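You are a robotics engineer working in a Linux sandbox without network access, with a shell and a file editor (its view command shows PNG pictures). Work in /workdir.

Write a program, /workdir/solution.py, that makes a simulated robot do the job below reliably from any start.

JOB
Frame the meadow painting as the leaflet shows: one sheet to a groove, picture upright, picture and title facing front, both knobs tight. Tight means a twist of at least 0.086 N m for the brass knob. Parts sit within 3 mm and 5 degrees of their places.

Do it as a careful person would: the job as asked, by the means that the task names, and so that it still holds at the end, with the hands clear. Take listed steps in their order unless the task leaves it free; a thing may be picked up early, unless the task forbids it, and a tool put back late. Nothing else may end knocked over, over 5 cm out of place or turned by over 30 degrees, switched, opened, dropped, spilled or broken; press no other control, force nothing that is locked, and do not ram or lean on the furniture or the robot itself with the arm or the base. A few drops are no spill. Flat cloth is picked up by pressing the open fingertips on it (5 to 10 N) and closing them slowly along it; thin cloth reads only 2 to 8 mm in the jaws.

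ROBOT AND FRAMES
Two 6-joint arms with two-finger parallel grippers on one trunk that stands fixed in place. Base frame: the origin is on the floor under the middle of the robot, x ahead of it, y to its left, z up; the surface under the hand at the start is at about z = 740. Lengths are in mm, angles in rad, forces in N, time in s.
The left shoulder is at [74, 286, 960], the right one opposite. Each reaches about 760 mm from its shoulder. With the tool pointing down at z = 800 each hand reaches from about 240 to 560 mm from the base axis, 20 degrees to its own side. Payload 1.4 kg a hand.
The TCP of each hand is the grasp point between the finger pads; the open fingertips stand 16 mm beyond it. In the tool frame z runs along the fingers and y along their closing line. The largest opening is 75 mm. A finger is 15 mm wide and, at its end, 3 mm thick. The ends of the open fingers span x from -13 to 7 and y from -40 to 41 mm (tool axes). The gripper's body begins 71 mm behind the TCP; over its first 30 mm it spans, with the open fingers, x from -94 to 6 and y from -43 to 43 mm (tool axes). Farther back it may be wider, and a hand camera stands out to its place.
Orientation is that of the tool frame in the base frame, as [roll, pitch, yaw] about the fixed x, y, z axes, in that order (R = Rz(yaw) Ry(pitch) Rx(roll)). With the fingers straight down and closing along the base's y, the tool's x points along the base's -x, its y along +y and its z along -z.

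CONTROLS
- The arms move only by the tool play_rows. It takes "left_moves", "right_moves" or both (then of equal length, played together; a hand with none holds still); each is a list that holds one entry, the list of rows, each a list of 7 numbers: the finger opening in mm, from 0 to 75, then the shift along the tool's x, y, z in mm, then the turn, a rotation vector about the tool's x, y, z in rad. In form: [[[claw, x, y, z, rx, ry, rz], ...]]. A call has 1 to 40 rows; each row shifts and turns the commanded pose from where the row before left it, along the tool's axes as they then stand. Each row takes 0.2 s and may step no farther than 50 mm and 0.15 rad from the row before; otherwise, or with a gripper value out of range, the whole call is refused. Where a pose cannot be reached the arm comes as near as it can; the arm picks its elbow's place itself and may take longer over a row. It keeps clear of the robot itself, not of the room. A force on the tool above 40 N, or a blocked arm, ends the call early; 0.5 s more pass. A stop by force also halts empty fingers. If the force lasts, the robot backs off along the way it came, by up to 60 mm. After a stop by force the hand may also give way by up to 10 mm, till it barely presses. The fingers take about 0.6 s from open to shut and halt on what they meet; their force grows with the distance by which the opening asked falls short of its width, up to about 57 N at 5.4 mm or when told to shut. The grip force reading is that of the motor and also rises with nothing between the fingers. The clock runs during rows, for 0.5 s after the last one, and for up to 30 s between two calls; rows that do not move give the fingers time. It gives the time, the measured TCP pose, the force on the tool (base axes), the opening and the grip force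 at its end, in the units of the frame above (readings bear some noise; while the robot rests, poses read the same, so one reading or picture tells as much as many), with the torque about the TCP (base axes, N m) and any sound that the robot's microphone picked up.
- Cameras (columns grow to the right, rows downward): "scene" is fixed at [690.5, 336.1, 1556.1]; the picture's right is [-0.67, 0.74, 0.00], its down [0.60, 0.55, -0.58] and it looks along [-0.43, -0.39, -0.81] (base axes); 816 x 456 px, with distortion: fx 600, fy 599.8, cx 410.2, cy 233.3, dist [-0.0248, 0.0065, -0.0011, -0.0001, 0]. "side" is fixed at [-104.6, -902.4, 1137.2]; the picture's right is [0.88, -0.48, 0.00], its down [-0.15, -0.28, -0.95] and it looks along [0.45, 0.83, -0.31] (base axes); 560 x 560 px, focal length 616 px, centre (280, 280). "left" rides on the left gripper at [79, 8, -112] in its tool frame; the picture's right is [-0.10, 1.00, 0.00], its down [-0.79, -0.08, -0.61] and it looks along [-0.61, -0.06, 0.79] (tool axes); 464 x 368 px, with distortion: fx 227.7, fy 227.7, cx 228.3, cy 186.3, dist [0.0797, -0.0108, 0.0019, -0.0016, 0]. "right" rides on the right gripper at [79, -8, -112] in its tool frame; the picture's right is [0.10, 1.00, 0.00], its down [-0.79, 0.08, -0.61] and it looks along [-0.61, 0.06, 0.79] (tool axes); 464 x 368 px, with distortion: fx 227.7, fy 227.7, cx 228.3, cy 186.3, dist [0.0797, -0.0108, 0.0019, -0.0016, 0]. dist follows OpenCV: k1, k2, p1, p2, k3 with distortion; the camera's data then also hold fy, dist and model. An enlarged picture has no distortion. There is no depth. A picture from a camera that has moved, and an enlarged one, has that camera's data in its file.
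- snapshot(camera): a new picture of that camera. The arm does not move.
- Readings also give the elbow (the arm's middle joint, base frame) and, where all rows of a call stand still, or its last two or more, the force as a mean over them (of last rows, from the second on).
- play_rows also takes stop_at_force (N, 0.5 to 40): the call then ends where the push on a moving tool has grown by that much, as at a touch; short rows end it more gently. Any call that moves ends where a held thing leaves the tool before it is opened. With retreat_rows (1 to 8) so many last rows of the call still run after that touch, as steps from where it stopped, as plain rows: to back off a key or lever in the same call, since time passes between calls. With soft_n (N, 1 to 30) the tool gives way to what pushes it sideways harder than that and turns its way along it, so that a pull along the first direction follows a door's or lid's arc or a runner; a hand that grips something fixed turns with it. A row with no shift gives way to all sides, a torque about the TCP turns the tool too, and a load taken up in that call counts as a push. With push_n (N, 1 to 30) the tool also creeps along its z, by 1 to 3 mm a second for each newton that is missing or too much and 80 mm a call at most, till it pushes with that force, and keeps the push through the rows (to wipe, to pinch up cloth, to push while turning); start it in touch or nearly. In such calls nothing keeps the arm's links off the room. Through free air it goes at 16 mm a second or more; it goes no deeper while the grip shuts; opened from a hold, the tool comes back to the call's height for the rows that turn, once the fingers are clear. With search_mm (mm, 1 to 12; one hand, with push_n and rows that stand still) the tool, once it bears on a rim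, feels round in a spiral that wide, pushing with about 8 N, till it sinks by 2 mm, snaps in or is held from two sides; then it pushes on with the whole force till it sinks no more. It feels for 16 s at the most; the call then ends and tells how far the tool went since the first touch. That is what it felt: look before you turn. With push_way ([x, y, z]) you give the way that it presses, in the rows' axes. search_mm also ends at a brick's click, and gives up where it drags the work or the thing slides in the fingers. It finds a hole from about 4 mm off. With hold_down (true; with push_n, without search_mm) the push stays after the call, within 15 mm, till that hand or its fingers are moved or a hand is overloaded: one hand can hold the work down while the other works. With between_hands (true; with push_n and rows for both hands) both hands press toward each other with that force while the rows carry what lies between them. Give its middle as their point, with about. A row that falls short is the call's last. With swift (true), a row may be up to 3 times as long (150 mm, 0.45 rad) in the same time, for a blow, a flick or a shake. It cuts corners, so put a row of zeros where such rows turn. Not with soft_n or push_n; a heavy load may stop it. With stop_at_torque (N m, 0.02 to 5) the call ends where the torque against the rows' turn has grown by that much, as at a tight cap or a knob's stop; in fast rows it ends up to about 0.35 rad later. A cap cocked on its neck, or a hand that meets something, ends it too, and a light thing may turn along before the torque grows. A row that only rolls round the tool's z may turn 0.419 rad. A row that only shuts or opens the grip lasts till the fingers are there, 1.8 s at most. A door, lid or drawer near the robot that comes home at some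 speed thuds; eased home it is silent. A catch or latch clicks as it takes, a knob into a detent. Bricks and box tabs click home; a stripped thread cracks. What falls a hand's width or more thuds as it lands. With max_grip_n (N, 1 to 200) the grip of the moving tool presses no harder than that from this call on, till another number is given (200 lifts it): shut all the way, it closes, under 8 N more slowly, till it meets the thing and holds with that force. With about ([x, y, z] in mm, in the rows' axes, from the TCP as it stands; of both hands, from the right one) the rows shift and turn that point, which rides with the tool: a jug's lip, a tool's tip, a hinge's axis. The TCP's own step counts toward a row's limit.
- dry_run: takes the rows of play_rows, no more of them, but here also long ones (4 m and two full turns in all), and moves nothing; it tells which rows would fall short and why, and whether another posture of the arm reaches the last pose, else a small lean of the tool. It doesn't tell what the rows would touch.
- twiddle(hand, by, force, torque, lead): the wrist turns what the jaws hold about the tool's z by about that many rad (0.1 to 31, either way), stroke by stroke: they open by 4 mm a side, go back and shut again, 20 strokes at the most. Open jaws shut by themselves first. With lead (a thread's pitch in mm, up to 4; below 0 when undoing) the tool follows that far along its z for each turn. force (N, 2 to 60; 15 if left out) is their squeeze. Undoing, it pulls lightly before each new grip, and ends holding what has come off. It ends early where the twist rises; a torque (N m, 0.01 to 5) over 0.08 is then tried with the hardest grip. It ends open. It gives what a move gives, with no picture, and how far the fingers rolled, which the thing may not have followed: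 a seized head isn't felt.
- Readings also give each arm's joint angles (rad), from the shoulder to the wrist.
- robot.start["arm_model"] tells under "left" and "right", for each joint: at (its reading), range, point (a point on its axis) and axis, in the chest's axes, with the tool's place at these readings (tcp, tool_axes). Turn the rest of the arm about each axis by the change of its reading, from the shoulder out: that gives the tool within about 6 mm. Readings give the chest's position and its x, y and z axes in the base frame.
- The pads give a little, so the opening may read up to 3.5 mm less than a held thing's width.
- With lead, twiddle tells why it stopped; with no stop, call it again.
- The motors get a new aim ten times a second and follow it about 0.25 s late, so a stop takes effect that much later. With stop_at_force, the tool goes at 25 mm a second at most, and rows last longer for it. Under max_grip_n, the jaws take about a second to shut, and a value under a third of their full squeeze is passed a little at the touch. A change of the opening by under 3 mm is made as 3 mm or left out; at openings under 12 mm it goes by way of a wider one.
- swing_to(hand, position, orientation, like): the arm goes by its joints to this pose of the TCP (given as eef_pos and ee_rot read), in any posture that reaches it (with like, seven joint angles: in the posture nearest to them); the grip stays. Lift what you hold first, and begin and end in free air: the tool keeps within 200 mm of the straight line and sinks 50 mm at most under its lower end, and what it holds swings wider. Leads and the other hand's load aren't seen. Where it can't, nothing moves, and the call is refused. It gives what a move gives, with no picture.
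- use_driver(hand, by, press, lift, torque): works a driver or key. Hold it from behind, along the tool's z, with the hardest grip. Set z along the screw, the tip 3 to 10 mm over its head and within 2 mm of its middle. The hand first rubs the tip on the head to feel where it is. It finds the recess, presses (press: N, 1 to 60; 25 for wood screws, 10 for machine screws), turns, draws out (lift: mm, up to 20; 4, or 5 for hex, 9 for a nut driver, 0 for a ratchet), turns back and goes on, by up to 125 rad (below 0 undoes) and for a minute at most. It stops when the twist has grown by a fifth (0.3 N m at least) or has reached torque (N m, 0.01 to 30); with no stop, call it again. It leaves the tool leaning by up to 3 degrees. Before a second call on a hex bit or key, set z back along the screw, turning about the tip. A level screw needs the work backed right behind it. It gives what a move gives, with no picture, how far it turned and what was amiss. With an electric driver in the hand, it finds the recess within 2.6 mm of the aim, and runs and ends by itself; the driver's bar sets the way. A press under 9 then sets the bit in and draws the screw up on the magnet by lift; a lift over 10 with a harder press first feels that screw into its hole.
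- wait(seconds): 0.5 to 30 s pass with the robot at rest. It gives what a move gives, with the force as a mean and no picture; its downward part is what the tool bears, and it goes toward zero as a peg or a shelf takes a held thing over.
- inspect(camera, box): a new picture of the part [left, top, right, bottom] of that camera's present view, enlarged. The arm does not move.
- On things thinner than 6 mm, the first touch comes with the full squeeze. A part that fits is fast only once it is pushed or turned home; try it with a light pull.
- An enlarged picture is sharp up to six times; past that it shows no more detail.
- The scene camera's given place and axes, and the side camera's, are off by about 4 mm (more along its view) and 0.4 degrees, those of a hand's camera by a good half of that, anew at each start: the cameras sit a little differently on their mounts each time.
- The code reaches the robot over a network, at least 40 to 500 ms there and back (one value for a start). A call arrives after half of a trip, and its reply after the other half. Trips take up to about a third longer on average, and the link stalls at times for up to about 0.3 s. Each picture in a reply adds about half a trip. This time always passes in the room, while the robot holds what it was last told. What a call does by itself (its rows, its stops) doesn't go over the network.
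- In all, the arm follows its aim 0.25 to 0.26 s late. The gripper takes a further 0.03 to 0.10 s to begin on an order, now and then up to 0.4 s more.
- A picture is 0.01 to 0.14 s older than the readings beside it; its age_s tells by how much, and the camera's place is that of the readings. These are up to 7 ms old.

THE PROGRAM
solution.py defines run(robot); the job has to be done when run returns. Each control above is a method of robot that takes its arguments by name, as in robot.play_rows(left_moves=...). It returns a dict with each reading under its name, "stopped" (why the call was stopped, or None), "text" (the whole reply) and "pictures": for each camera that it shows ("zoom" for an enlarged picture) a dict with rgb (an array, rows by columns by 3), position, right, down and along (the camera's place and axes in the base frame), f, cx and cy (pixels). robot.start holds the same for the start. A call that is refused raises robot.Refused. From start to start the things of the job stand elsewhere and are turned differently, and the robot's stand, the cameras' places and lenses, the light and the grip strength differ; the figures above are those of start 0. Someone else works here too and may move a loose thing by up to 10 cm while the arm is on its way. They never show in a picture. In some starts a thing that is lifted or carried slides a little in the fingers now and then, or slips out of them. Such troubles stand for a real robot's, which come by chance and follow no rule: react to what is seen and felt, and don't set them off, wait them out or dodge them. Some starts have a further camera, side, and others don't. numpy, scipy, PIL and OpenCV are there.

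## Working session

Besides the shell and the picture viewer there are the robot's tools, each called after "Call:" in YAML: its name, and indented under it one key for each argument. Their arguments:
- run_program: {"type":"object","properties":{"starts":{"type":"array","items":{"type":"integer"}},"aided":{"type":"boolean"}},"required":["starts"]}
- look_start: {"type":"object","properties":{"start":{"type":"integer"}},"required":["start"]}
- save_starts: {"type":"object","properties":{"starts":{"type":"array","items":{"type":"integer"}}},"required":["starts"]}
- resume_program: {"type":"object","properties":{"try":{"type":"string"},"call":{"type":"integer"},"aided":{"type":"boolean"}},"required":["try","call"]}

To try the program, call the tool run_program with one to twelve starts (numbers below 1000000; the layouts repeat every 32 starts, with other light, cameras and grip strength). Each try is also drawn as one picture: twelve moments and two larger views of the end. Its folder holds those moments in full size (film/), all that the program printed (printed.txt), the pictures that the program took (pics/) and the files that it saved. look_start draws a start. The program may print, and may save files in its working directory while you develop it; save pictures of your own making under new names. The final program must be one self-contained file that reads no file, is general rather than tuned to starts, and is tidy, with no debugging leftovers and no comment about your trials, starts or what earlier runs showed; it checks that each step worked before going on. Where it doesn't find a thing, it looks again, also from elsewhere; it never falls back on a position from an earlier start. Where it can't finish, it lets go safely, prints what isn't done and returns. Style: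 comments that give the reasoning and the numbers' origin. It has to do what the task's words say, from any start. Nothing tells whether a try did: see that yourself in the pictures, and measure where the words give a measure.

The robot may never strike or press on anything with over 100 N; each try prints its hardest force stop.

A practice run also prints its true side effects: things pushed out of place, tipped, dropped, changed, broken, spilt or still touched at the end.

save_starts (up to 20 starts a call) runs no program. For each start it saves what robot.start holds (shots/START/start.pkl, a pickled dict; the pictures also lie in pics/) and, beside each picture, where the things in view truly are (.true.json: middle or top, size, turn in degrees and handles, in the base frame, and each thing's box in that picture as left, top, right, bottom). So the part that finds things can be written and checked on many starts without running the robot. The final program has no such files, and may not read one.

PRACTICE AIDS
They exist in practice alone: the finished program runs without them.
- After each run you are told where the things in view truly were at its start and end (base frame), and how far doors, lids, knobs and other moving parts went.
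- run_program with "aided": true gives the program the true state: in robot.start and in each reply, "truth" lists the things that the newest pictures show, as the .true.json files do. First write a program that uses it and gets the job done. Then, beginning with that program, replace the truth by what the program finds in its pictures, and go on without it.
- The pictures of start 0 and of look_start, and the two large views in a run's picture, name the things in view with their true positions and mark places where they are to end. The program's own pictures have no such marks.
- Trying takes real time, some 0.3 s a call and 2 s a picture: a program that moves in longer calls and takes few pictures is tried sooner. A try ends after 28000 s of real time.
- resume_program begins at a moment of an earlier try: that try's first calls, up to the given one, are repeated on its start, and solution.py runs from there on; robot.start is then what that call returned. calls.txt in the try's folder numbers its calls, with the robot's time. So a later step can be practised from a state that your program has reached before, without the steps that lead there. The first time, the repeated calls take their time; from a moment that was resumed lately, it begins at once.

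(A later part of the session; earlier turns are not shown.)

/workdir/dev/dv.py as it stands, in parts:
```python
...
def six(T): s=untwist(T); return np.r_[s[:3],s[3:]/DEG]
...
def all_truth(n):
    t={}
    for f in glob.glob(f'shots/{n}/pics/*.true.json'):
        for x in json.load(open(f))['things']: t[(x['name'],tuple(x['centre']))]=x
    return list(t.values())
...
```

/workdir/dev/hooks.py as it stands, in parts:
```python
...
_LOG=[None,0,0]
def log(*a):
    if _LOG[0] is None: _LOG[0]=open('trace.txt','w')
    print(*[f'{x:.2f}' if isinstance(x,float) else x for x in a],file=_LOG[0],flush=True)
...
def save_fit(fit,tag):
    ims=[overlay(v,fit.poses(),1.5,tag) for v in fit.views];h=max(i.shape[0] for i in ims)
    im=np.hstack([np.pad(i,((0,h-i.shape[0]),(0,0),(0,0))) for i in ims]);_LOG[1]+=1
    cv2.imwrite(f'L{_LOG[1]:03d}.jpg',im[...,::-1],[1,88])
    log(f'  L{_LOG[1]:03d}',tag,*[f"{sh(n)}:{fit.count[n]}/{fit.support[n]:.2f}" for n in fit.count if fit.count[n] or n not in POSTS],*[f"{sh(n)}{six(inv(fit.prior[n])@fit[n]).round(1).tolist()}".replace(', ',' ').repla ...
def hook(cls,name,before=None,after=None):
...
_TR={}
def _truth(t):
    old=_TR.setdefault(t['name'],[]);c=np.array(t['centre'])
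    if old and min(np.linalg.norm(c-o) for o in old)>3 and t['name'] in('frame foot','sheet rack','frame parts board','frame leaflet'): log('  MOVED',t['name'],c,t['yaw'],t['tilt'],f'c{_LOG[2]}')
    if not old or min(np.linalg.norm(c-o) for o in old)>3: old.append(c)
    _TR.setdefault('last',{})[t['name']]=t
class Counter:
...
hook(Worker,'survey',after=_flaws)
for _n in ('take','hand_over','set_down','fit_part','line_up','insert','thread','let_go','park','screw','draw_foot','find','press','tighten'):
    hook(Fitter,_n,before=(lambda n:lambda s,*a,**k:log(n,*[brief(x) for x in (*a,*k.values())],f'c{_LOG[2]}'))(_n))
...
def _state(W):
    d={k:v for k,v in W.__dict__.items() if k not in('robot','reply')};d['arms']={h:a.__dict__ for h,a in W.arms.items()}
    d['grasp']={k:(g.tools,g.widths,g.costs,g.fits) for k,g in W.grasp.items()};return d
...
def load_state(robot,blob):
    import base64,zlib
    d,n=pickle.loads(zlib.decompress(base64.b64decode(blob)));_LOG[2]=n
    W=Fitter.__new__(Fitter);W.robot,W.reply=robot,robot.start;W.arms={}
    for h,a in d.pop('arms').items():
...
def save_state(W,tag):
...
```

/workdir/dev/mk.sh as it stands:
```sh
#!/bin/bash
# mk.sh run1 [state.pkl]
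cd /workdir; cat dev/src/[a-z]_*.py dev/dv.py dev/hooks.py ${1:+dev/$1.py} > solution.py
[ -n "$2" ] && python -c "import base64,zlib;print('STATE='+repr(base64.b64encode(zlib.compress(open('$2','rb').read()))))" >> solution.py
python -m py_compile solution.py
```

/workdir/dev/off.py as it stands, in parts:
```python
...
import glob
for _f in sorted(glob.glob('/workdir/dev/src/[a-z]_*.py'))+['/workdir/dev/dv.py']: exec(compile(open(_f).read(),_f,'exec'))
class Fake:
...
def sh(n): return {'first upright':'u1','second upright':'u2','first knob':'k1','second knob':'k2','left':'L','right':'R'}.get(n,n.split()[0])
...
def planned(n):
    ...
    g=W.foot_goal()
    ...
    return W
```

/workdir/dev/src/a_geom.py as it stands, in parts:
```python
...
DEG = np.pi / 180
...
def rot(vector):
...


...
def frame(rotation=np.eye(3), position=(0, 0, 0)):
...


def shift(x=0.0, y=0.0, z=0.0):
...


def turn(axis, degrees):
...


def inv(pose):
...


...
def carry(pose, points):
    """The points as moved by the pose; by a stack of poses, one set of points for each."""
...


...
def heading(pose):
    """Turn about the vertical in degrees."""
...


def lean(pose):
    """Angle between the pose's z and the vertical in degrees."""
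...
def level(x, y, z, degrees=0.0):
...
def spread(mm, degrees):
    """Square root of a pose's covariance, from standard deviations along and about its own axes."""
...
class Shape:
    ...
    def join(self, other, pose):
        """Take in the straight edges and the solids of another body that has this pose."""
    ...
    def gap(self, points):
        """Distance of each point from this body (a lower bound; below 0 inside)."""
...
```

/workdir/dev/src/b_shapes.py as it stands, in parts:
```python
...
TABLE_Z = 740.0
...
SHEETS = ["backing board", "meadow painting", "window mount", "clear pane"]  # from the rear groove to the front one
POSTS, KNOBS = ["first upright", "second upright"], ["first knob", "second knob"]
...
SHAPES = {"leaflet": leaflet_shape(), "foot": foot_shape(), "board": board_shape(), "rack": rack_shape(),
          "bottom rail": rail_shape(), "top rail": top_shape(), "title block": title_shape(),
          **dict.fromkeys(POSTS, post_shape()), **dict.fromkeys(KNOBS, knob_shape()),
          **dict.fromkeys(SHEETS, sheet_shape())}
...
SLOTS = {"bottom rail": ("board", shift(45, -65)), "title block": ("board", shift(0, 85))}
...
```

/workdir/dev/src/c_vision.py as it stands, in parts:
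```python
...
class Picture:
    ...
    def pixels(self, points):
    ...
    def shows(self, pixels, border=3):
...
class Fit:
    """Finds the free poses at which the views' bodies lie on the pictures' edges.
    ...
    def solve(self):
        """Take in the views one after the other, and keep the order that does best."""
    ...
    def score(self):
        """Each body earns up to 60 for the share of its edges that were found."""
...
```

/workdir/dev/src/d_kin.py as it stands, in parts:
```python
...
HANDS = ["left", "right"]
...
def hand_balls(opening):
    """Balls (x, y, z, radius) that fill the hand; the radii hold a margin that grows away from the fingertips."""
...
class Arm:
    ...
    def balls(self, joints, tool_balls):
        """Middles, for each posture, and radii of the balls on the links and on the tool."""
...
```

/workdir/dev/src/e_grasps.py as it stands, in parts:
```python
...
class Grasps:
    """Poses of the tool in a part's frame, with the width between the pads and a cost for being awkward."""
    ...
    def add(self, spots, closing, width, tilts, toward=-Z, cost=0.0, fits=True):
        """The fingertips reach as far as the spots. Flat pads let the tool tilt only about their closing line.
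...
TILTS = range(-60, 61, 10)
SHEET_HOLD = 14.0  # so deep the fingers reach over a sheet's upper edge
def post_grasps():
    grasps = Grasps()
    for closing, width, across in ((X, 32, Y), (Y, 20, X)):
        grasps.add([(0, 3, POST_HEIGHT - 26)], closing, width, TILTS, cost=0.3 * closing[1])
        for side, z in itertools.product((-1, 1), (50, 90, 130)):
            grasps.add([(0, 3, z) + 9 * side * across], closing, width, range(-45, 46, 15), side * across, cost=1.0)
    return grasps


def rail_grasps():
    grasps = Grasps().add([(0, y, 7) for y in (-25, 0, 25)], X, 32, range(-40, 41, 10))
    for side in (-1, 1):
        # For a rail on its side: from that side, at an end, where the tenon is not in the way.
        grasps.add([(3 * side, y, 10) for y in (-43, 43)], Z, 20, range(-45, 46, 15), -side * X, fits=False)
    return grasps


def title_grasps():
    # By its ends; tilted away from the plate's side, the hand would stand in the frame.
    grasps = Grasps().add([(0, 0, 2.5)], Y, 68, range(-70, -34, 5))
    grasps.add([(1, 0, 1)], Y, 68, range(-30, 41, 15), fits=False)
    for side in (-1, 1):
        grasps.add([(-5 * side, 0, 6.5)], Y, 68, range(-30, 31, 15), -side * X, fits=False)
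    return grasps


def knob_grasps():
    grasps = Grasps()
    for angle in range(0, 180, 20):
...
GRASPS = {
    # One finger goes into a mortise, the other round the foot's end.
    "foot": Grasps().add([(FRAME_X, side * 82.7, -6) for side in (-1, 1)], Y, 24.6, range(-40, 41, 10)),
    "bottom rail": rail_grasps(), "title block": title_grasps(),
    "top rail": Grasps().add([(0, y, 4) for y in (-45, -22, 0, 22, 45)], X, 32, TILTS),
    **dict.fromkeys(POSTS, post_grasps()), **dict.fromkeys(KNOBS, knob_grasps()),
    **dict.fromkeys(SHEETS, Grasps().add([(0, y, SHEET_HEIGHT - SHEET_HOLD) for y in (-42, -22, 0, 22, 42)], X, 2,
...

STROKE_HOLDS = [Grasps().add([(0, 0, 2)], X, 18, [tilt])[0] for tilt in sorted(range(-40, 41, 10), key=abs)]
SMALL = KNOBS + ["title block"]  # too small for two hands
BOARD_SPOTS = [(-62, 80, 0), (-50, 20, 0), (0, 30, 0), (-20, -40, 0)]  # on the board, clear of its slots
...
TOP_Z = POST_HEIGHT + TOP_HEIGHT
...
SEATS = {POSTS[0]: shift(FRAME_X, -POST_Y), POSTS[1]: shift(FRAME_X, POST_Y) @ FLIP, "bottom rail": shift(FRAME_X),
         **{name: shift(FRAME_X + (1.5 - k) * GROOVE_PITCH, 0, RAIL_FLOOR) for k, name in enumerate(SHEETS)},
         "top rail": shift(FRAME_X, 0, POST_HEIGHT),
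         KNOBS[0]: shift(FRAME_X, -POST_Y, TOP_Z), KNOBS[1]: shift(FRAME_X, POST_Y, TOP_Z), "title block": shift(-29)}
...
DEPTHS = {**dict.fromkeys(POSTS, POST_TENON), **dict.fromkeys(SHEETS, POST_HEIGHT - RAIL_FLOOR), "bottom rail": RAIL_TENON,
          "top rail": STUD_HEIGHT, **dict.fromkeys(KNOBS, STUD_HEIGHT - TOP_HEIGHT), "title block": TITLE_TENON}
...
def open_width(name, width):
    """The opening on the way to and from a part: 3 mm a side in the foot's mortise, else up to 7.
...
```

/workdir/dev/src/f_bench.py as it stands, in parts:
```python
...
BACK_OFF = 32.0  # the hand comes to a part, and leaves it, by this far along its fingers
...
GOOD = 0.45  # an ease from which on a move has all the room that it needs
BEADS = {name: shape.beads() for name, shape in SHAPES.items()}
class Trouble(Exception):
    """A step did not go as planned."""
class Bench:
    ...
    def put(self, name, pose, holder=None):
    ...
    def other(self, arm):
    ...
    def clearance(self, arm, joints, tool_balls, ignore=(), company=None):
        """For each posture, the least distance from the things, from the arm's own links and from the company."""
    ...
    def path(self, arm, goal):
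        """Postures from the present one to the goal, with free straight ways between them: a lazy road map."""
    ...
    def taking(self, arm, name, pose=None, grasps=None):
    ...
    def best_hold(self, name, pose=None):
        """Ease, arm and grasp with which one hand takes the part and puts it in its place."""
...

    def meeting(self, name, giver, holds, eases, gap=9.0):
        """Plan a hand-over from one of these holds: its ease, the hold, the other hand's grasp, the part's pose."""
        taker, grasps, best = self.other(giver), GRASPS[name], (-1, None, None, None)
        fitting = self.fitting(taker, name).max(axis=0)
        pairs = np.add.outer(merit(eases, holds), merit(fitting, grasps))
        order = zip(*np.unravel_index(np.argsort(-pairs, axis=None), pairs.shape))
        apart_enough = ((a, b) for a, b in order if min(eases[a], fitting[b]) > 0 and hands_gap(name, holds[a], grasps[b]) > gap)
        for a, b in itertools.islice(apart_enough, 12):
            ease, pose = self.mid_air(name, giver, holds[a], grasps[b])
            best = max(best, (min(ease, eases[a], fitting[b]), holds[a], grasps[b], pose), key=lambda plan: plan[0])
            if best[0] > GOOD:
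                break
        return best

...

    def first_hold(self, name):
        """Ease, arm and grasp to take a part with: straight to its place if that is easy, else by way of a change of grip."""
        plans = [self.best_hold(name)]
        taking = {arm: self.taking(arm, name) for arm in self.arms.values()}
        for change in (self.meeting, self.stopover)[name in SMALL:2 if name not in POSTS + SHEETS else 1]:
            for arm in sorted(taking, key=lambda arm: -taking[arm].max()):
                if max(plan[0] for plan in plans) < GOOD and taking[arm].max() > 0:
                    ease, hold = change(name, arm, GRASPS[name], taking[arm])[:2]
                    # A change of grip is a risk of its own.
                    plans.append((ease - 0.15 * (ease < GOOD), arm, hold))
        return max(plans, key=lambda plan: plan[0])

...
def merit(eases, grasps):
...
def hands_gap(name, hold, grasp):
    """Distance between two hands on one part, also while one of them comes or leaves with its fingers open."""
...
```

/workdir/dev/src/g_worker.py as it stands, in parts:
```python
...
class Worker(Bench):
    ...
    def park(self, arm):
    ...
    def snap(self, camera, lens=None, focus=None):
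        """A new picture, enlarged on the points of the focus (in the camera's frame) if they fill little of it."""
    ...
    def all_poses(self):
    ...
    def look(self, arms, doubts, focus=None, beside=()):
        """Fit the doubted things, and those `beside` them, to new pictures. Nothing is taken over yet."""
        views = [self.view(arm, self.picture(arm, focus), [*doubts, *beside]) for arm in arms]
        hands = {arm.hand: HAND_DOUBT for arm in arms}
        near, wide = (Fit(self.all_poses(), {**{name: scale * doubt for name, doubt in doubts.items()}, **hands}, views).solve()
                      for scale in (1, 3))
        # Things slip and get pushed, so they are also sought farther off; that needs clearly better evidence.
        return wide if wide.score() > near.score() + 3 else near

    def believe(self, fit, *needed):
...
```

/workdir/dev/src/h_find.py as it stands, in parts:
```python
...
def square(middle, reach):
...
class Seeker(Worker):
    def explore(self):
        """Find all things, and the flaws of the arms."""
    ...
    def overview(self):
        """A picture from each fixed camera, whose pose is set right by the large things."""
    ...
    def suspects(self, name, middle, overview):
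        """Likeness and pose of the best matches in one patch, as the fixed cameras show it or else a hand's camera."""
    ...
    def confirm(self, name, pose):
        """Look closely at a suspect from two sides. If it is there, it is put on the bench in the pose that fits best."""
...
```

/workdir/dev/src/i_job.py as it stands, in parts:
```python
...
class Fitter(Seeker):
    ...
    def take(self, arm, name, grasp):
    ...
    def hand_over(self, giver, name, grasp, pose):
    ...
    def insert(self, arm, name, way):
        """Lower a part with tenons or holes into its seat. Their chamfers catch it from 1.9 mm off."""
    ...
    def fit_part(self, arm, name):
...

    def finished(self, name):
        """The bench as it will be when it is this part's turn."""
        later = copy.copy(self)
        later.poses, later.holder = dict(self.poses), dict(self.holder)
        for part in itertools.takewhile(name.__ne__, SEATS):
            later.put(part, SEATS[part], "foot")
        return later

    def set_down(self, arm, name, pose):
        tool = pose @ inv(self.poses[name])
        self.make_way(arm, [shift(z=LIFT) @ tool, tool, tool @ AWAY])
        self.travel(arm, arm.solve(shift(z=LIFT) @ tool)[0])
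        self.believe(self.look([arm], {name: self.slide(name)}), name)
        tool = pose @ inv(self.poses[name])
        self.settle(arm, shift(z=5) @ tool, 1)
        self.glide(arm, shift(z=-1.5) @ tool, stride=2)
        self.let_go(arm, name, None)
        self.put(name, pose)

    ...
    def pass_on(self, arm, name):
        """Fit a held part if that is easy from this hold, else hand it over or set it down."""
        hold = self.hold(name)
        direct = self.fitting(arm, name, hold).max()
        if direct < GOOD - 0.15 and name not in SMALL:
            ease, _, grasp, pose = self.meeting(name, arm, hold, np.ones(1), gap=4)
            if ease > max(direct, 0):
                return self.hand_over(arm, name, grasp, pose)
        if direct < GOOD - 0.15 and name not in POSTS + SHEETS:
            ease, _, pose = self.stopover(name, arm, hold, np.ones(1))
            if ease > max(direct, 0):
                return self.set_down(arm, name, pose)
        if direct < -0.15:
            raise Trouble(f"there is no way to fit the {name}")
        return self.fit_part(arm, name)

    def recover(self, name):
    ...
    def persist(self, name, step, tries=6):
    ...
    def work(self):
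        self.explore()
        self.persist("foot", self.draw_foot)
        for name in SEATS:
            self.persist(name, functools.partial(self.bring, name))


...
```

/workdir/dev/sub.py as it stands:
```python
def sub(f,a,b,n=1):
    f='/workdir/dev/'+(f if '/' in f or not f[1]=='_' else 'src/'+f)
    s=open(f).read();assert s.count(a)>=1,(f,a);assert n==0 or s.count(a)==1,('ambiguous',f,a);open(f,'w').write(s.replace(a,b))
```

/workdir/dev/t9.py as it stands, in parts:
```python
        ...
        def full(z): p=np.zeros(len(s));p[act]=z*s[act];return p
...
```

```bash
cd /workdir; python - <<'E'
import sys;sys.path.insert(0,'/workdir/dev')
from sub import sub
sub('e_grasps.py','(50, 90, 130)','(50, 70, 90, 110, 130)')
sub('e_grasps.py','''-side * X, fits=False)
    return grasps


def title_grasps():''','''-side * X, fits=False)
        # Askew, by two edges, for a rail that lies out of an upright hand's reach.
        askew = rot(side * 15 * DEG * Y)
        grasps.add([(0, y, 6) for y in (-25, 25)], askew @ X, 34.5, range(-40, 41, 20), askew @ -Z, cost=2, fits=False)
    return grasps.add([(0, y, 16) for y in (-43, 43)], X, 32, range(-45, 46, 15), Z, fits=False)


def top_grasps():
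    grasps = Grasps().add([(0, y, 4) for y in (-45, -22, 0, 22, 45)], X, 32, TILTS)
    for toward, closing, width, depth in ((X, Z, 20, 6), (-X, Z, 20, 6), (Z, X, 32, 6)):
        grasps.add([(0, y, 10) + depth * toward for y in (-45, 45)], closing, width, range(-45, 46, 15), toward, fits=False)
    return grasps


def title_grasps():''')
sub('e_grasps.py','''    for side in (-1, 1):
        grasps.add([(-5 * side, 0, 6.5)], Y, 68, range(-30, 31, 15), -side * X, fits=False)
    return grasps
''','''    # Lying on its back, or on its plate.
    grasps.add([(5, 0, 6.5)], Y, 68, range(-30, 31, 15), X, fits=False)
    return grasps.add([(-2, 0, 6.5)], Y, 68, range(-60, 61, 15), rot(120 * DEG * Y) @ -Z, fits=False)
''')
sub('e_grasps.py','''"title block": title_grasps(),
    "top rail": Grasps().add([(0, y, 4) for y in (-45, -22, 0, 22, 45)], X, 32, TILTS),
''','''"top rail": top_grasps(), "title block": title_grasps(),
''')
s=open('/workdir/dev/src/f_bench.py').read()
a=s.index('    def meeting(');b=s.index('    def first_hold(')
s=s[:a]+'''    def meeting(self, name, giver, holds, eases, gap=8.0):
        """Plan a hand-over from one of these holds: its ease, the hold, the other hand's grasp, the part's pose."""
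        taker, grasps, best = self.other(giver), GRASPS[name], (-1, None, None, None)
        fitting = self.fitting(taker, name).max(axis=0)
        # The best pairs are much alike; some chance in the order brings different ones to the fore.
        pairs = np.add.outer(merit(eases, holds), merit(fitting, grasps))
        pairs += self.random.normal(0, 0.04, pairs.shape)
        order = zip(*np.unravel_index(np.argsort(-pairs, axis=None), pairs.shape))
        apart_enough = ((a, b) for a, b in order if min(eases[a], fitting[b]) > 0 and hands_gap(name, holds[a], grasps[b]) > gap)
        for a, b in itertools.islice(apart_enough, 30):
            if min(eases[a], fitting[b]) > best[0]:
                ease, pose = self.mid_air(name, giver, holds[a], grasps[b])
                best = max(best, (min(ease, eases[a], fitting[b]), holds[a], grasps[b], pose), key=lambda plan: plan[0])
            if best[0] > GOOD:
                break
        return best

    def mid_air(self, name, giver, hold, grasp, count=2000):
        """Ease and pose of a place for the part, between the arms and above the things, where both holds are in reach."""
        taker, middle = self.other(giver), (hold.tools[0, :3, 3] + grasp.tools[0, :3, 3]) / 2
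        low, high = (270, -130, 960), (450, 130, 1130)
        turns, spots = Rotation.random(count, random_state=self.random).as_matrix(), self.random.uniform(low, high, (count, 3))
        for scatter in (0.25, 0.12, None):
            poses = frame(turns, spots - turns @ middle)
            joints = [np.array([arm.solve(poses @ held.tools[0] @ shift(z=-back)) for back in (0, BACK_OFF)])
                      for arm, held in ((giver, hold), (taker, grasp))]
            room = np.minimum(giver.room(joints[0]), taker.room(joints[1])).min(axis=0)
            if scatter is None or np.sort(room)[-15] > 0.2:
                break
            best = np.repeat(np.argsort(-room)[:40], count // 40)
            turns = rot(self.random.normal(0, scatter, (count, 3))) @ turns[best]
            spots = np.clip(spots[best] + self.random.normal(0, 150 * scatter, (count, 3)), low, high)
        beads = np.c_[carry(inv(hold.tools[0]), BEADS[name]), np.zeros(len(BEADS[name]))]
        wide = [hand_balls(open_width(name, held.widths[0])) for held in (hold, grasp)]
        for k in np.argsort(-room)[np.arange(25) ** 2 // 3 + np.arange(25)]:
            if room[k] < 0.05:
                break
            limbs, radii = giver.balls(joints[0][:1, k], wide[0][:0])
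            theirs, sizes = taker.balls(joints[1][:1, k], wide[1][:0])
            gaps = [self.clearance(giver, joints[0][:, k], np.r_[wide[0], beads], [name], (theirs[0], sizes)),
                    self.clearance(taker, joints[1][:, k], wide[1], [name], (limbs[0], radii))]
            if np.min(gaps) > 20:
                return room[k] / 0.2 - 0.15, poses[k]
        return -1, None

    def stopover(self, name, arm, holds, eases):
        """Plan to stand the part somewhere so that it can be taken anew: ease, the hold, the part's pose."""
        known = [carry(self.pose(base), SHAPES[base].corners)[:, :2] for base in ("foot", "board", "rack")]
        # Only the table round these three is known to be there.
        rim, best, later = ConvexHull(np.concatenate(known)).equations, (-1, None, None), self.finished(name)
        spots = self.random.uniform(self.pose("foot")[:2, 3] - 400, self.pose("foot")[:2, 3] + 400, (1200, 2))
        spots = [(x, y, TABLE_Z) for x, y in spots[(spots @ rim[:, :2].T + rim[:, 2]).max(axis=1) < 35]]
        spots += [tuple(spot) for spot in carry(self.pose("board"), BOARD_SPOTS)] * 10
        for x, y, z in self.random.permutation(spots):
            pose = level(x, y, z + (DEPTHS[name] if name in SLOTS else 0), self.random.uniform(-180, 180))
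            beads = carry(shift(z=12) @ pose, BEADS[name])
            if min(SHAPES[thing].gap(carry(inv(self.pose(thing)), beads)).min() for thing in self.known() if thing != name) < 10:
                continue
            setting = np.minimum(eases, self.taking(arm, name, pose, holds))
            pick = merit(setting, holds).argmax()
            if setting[pick] > max(best[0], 0):
                best = max(best, (min(setting[pick], later.best_hold(name, pose)[0]), holds[pick], pose), key=lambda plan: plan[0])
                if best[0] > GOOD:
                    break
        return best

    def finished(self, name):
        """The bench as it will be when it is this part's turn."""
        later = copy.copy(self)
        later.poses, later.holder = dict(self.poses), dict(self.holder)
        for part in itertools.takewhile(name.__ne__, SEATS):
            later.put(part, SEATS[part], "foot")
        return later

'''+s[b:]
open('/workdir/dev/src/f_bench.py','w').write(s)
s=open('/workdir/dev/src/i_job.py').read()
a=s.index('    def finished(');b=s.index('    def set_down(')
s=s[:a]+'''    def fetch_early(self, name):
        """Stand a part at a handier place if it could not be taken well once the frame is up."""
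        if self.holder[name] not in HANDS:
            later = self.finished(name).first_hold(name)[0]
            if later > GOOD - 0.15:
                return
            plans = [(*self.stopover(name, arm, GRASPS[name], self.taking(arm, name)), arm) for arm in self.arms.values()]
            ease, hold, _, arm = max(plans, key=lambda plan: plan[0])
            if ease <= max(later, 0):
                return
            self.take(arm, name, hold)
        arm = self.arms[self.holder[name]]
        ease, _, pose = self.stopover(name, arm, self.hold(name), np.ones(1))
        if ease <= 0:
            raise Trouble(f"there is no place for the {name}")
        self.set_down(arm, name, pose)

'''+s[b:]
s=s.replace('''        self.persist("foot", self.draw_foot)
''','''        self.persist("foot", self.draw_foot)
        self.persist("title block", functools.partial(self.fetch_early, "title block"))
''')
open('/workdir/dev/src/i_job.py','w').write(s)
sub('g_worker.py','''        near, wide = (Fit(self.all_poses(), {**{name: scale * doubt for name, doubt in doubts.items()}, **hands}, views).solve()
                      for scale in (1, 3))
        # Things slip and get pushed, so they are also sought farther off; that needs clearly better evidence.
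        return wide if wide.score() > near.score() + 3 else near
''','''        best = Fit(self.all_poses(), {**doubts, **hands}, views).solve()
        # Things slip and get pushed, so they are also sought farther off; that needs clearly better evidence.
        for wider in ({name: 3 * doubt for name, doubt in doubts.items()},
                      {name: spread(6, 8) if self.holder[name] in HANDS else doubt for name, doubt in doubts.items()}):
            fit = Fit(self.all_poses(), {**wider, **hands}, views).solve()
            best = fit if fit.score() > best.score() + 3 else best
            if not any(self.holder[name] in HANDS and best.support[name] < 0.65 for name in doubts):
                break
        return best
''')
E
cat > dev/t13.py <<'E'
exec(open('dev/off.py').read())
for n in map(int,sys.argv[1:]):
    W=planned(n);t=time.time();o=[f"{n} {six(W.pose('foot'))[[0,1,5]].round()}"]
    for name in SEATS:
        B=W.finished(name);d=B.best_hold(name)[0];e=d if d>=GOOD else B.first_hold(name)[0]
        if e<.45: o.append(f"{sh(name)[:2]}{'*'*int(d<GOOD and e>d)}{e:.1f}")
        if name=='title block' and e<.3: o.append(str([(round(p[0],1),p[2] is not None and six(p[2]).round()) for p in [W.stopover(name,a,GRASPS[name],W.taking(a,name)) for a in W.arms.values()]]))
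    print(*o,f'{time.time()-t:.0f}s',flush=True)
E
python dev/t13.py $(seq 0 9) > /tmp/a & python dev/t13.py $(seq 10 19) > /tmp/b; wait; cat /tmp/a /tmp/b
```

```text
0 [ 430. -126.    0.] 3s
1 [430. -36.   0.] 5s
2 [430. -93.   0.] 3s
3 [430. -26.   0.] 4s
4 [430.  57.   0.] ti-0.6 [(np.float64(1.0), array([286.,  23., 748.,  -0.,  -0., -97.])), (np.float64(0.1), array([281., 228., 748.,   0.,   0.,  79.]))] 7s
5 [440.  16.   0.] me*0.0 3s
6 [ 430. -116.    0.] 3s
7 [430. -51.   0.] 6s
8 [430.   3.   0.] 4s
9 [430.  17.   0.] me*0.1 6s
10 [430. -22.   0.] 4s
11 [435. -67.  -1.] 4s
12 [ 430. -122.    0.] 3s
13 [430. -16.   0.] bo*0.2 5s
14 [438.  34.  -2.] 4s
15 [ 445. -140.    0.] 4s
16 [ 430. -130.    0.] 4s
17 [430.  53.   0.] 4s
18 [430. -53.   0.] 4s
19 [430. -98.   0.] bo*0.2 10s
```

```bash
cd /workdir; cat > dev/t23.py <<'E'
exec(open('dev/off.py').read())
n,name=5,'meadow painting'
B=planned(n).finished(name);G=GRASPS[name];L,Rr=B.arms.values()
t=B.taking(L,name);fl=B.fitting(L,name).max(0);fr=B.fitting(Rr,name).max(0)
def tab(v):
    v=v.reshape(5,2,17)
    for s in(0,1):
        for y in range(5): print('   ',' '.join(f'{int(x*9.9):1d}' if x>0 else '.' for x in v[y,s]))
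        print()
import io,contextlib
cols=[]
for v in(t,fl,fr):
    f=io.StringIO()
    with contextlib.redirect_stdout(f): tab(v)
    cols.append(f.getvalue().split('\n'))
for r in zip(*cols): print(*r)
for a in np.flatnonzero(t>.45)[::7]:
    o=[]
    for b in np.flatnonzero(fr>.45)[::2]:
        g=hands_gap(name,G[a],G[b]);o.append(f'{B.mid_air(name,L,G[a],G[b])[0]:.1f}' if g>8 else f'g{g:.0f}')
    print(a//34,a//17%2,a%17*10-80,*o)
E
python dev/t23.py
```

```text
    . . . . . . 2 5 7 7 6 4 1 . . . .     . 9 9 6 . . . . . . . . . . . . .     . . . . . . . . . . . 0 1 0 . . .
    . . . . . . 0 4 7 8 8 7 4 0 . . .     . 9 9 9 . . . . . . . . . . . . .     . . . . . . . . . . . . . . . . .
    . . . . . . . 3 7 9 9 9 8 5 . . .     0 9 9 9 . . . . . . . . . . . . .     . . . . . . . . . . . . . . . . .
    . . . . . . . 2 6 9 9 9 9 9 4 . .     0 8 9 9 . . . . . . . . . . . . .     . . . . . . . . . . . . . . . . .
    . . . . . . . 0 6 9 9 9 9 9 9 1 .     . 7 9 8 . . . . . . . . . . . . .     . . . . . . . . . . . . . . . . .
  
    . . . . . . 0 4 6 6 6 4 1 . . . .     . . . . . . . . . . . . . . . . .     . . . . . . . . . . . . . 9 9 9 1
    . . . . . . . 2 5 6 7 6 4 . . . .     . . . . . . . . . . . . . . . . .     . . . . . . . . . . . . . 9 9 9 3
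    . . . . . . . 0 4 6 8 8 7 3 . . .     . . . . . . . . . . . . . . . . .     . . . . . . . . . . . . . 8 9 9 0
    . . . . . . . . 2 6 8 9 9 7 2 . .     . . . 2 2 1 . . . . . . . . . . .     . . . . . . . . . . . . . 3 9 9 .
    . . . . . . . . 0 5 8 9 9 9 7 . .     . . . 6 5 0 . . . . . . . . . . .     . . . . . . . . . . . . . . 9 9 .
  
  
0 0 -10 g-46 g-31 g-47 g-58 g-43 g-44 g-46
0 1 20 g-47 g-49 g-48 g-46 g-50 g-47 g-41
1 0 40 g-46 g-60 g-50 g-40 g-56 g-48 g-46
2 0 20 g-51 g-35 g-48 g-66 g-49 g-56 g-66
2 1 40 g-45 g-31 g-42 g-50 g-46 g-48 g-44
3 0 60 g-36 g-46 g-45 g-45 g-44 g-48 g-45
4 0 10 g-23 g-13 g-26 g-50 g-29 g-41 g-46
4 1 20 g-36 g-32 g-42 g-43 g-41 g-42 g-49
```

```bash
cd /workdir; python - <<'E'
import sys;sys.path.insert(0,'/workdir/dev')
from sub import sub
sub('e_grasps.py','''STROKE_HOLDS =''','''# Holds on the lower end, which leave all of the upper one to the other hand.
RELAYS = {**dict.fromkeys(POSTS, Grasps().add([(0, 3, 12)], X, 32, range(-60, 61, 30), Z, fits=False)),
          **dict.fromkeys(SHEETS, Grasps().add([(0, 0, SHEET_HOLD + 6)], X, 2, range(-60, 61, 30), Z, fits=False))}
STROKE_HOLDS =''')
sub('f_bench.py','''    def meeting(self, name, giver, holds, eases, gap=8.0):
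        """Plan a hand-over from one of these holds: its ease, the hold, the other hand's grasp, the part's pose."""
        taker, grasps, best = self.other(giver), GRASPS[name], (-1, None, None, None)
        fitting = self.fitting(taker, name).max(axis=0)
''','''    def meeting(self, name, giver, holds, eases, gap=8.0, relay=False):
        """Plan a hand-over from one of these holds: its ease, the hold, the other hand's grasp, the part's pose.

        In a relay the other hand only keeps the part till the first one takes it back with a better grasp.
        """
        taker, grasps, best = self.other(giver), (RELAYS if relay else GRASPS)[name], (-1, None, None, None)
        fitting = np.full(len(grasps.tools), self.fitting(giver, name).max()) if relay else self.fitting(taker, name).max(axis=0)
''')
sub('f_bench.py','''        for change in (self.meeting, self.stopover)[name in SMALL:2 if name not in POSTS + SHEETS else 1]:
''','''        changes = [self.meeting, functools.partial(self.meeting, relay=True) if name in RELAYS else self.stopover]
        for change in changes[name in SMALL:]:
''')
sub('i_job.py','''        if direct < GOOD - 0.15 and name not in SMALL:
            ease, _, grasp, pose = self.meeting(name, arm, hold, np.ones(1), gap=4)
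            if ease > max(direct, 0):
                return self.hand_over(arm, name, grasp, pose)
        if direct < GOOD - 0.15 and name not in POSTS + SHEETS:
            ease, _, pose = self.stopover(name, arm, hold, np.ones(1))
            if ease > max(direct, 0):
                return self.set_down(arm, name, pose)
        if direct < -0.15:
            raise Trouble(f"there is no way to fit the {name}")
        return self.fit_part(arm, name)
''','''        plans = [(direct + 0.15, functools.partial(self.fit_part, arm, name))]
        for relay in [False] * (name not in SMALL) + [True] * (name in RELAYS and hold.fits[0]):
            if max(ease for ease, _ in plans) < GOOD - 0.15 * relay:
                ease, _, grasp, pose = self.meeting(name, arm, hold, np.ones(1), 4, relay)
                plans.append((ease, functools.partial(self.hand_over, arm, name, grasp, pose)))
        if max(ease for ease, _ in plans) < GOOD - 0.15 and name not in RELAYS:
            ease, _, pose = self.stopover(name, arm, hold, np.ones(1))
            plans.append((ease, functools.partial(self.set_down, arm, name, pose)))
        ease, step = max(plans, key=lambda plan: plan[0])
        if ease <= 0:
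            raise Trouble(f"there is no way to fit the {name}")
        step()
''')
E
cat > dev/src/z_run.py <<'E'


def run(robot):
    fitter = Fitter(robot)
    try:
        fitter.work()
    except (Trouble, robot.Refused) as trouble:
        print(f"Not done: {trouble}.")
    for arm in fitter.arms.values():
        fitter.park(arm)
E
python - <<'E'
s=open('/workdir/dev/hooks.py').read()
s=s.replace("'screw','draw_foot','find','press','tighten')","'screw','draw_foot','locate','recover','retreat','fetch_early','press','tighten')")
s+='''
hook(Fitter,'bring',before=lambda s,name:save_state(s,name))
def _err(s,name):
    t=_TR.get('last',{}).get({'foot':'frame foot','board':'frame parts board','rack':'sheet rack','leaflet':'frame leaflet'}.get(name,name))
    P=s.pose(name);c=carry(P,[(SHAPES[name].corners.min(0)+SHAPES[name].corners.max(0))/2])[0]
    return f"{c.round()} h{heading(P):.0f} lean{lean(P):.0f} truth {t and (t['centre'],t['yaw']+90,t['tilt'])}"
hook(Seeker,'confirm',after=lambda s,r,name,pose:log('  confirm',name,r,six(pose.astype(float)).round(),'->',_err(s,name),s.holder[name],f'c{_LOG[2]}'))
hook(Seeker,'suspects',after=lambda s,r,name,middle,ov:r and log('  suspects',middle[:2].round(),*[f"{l:.2f}@{p[0,3]:.0f},{p[1,3]:.0f}" for l,p in r[:3]]))
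hook(Worker,'survey',before=lambda s:[log('scan',n,_err(s,n)) for n in LARGE])
_solve=Fit.solve
def _solve2(self):
    f=_solve(self)
    if sys._getframe(1).f_code.co_name=='confirm':
        n=next(iter(f.free));_CF.append(f);log('    rival',f"{f.count[n]}/{f.support[n]:.2f} s{f.score():.1f}",six(f[n]).round())
    return f
Fit.solve=_solve2;_CF=[]
def _cf(s,r,name,pose):
    if _CF: f=max([f for f in _CF if f.views[0].picture is _CF[-1].views[0].picture],key=Fit.score);save_fit(f,'confirm');_CF.clear()
hook(Seeker,'confirm',after=_cf)
def print(*a): log('TROUBLE' if str(a[0]).startswith('Trouble') else 'PRINT',*a,f'c{_LOG[2]}')
_run=run
def run(robot):
    import traceback,builtins
    R=Counter(robot)
    for t in robot.start.get('truth') or []: _truth(t)
    try:
        if 'STATE' in globals(): dev_resume(load_state(R,STATE))
        else: dev_main(R)
    except Exception as e: log('FAILED',*traceback.format_exc().split('\\n')[-9:]);builtins.print('crash',repr(e)[:150])
    log('END',f'c{_LOG[2]}',f'cpu{time.process_time():.0f}')
def dev_main(R): _run(R)
def dev_resume(W):
    for name in SEATS:
        if W.holder[name]!='foot' or name in KNOBS and W.poses[name][2,3]>TOP_Z+1: W.persist(name,functools.partial(W.bring,name))
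    for a in W.arms.values(): W.park(a)
'''
open('/workdir/dev/hooks.py','w').write(s)
E
python dev/t13.py 5 9 13; dev/mk.sh; 
cat > dev/t25.py <<'E'
# smoke test of explore's scans on start pictures
exec(open('dev/off.py').read())
R=Fake(3);W=Fitter(R);R.W=W
R.snapshot=lambda camera:{'pictures':R.start['pictures']}
R.inspect=lambda camera,box:{'pictures':{'zoom':R.start['pictures'][camera]}}
W.survey=lambda:None;t=time.time();W.locate=lambda n:None
W.explore();print(time.time()-t,[six(W.pose(n)).round() for n in LARGE])
ov=W.overview()
for name in('bottom rail','title block'):
    t=time.time();f=[s for m in TILES for s in W.suspects(name,m,ov)];f.sort(key=lambda s:-s[0]);print(name,time.time()-t,[(round(float(l),2),six(p.astype(float)).round()) for l,p in f[:3]])
    print(W.confirm(name,f[0][1]))
print([(t['name'],t['centre']) for t in all_truth(3) if t['name'] in('bottom rail','title block')])
E
python dev/t25.py
```

```text
5 [440.  16.   0.] 3s
9 [430.  17.   0.] 4s
13 [430. -16.   0.] bo*0.2 4s
8.967385292053223 [array([ 467., -292.,  761.,    0.,    0.,   -3.]), array([510., -23., 762.,   0.,   0.,   7.]), array([471., 251., 749.,   0.,   0.,   2.]), array([629., -38., 740.,   0.,   0., -11.])]
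bottom rail 26.517552852630615 [(0.67, array([324., 650., 750., -31.,  30.,  88.])), (0.64, array([294., 630., 750.,  -0.,   0., -78.])), (0.63, array([290., 649., 760., 116., 138.,  -0.]))]
False
title block 12.872591495513916 [(0.68, array([319., 688., 748.,  91., -90.,  53.])), (0.68, array([269., 595., 748.,  98., -85.,  57.])), (0.67, array([285., 669., 748., -76.,  65.,  76.]))]
False
[('bottom rail', [584.0, -392.0, 760.0]), ('title block', [305.0, -262.0, 752.0])]
```

```bash
cd /workdir; cat > dev/run2.py <<'E'
def dev_main(R):
    W=Fitter(R);loc=W.locate
    W.locate=lambda n: loc(n) if n in LARGE else None
    W.explore()
    def pk(p): return dict(jpg=cv2.imencode('.png',p.rgb)[1],f=p.f,middle=p.middle,pose=p.pose)
    ov=W.overview();D={'ov':{c:pk(p) for c,p in ov.items()},'tiles':[]}
    for m in TILES:
        focus=square(m,TILE+50);ps={}
        for camera,whole in ov.items():
            if whole.shows(whole.pixels(carry(inv(whole.pose),square(m,TILE)))).any():
                p=W.snap(camera,(whole.f,whole.middle,whole.size),carry(inv(whole.pose),focus));p.pose=whole.pose;ps[camera]=pk(p)
        D['tiles'].append(ps)
    D['state']=_state(W);D['truth']=_TR['last'];pickle.dump(D,open('tiles.pkl','wb'));save_state(W,'explored')
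E
dev/mk.sh run2
```

```text
(no output)
```

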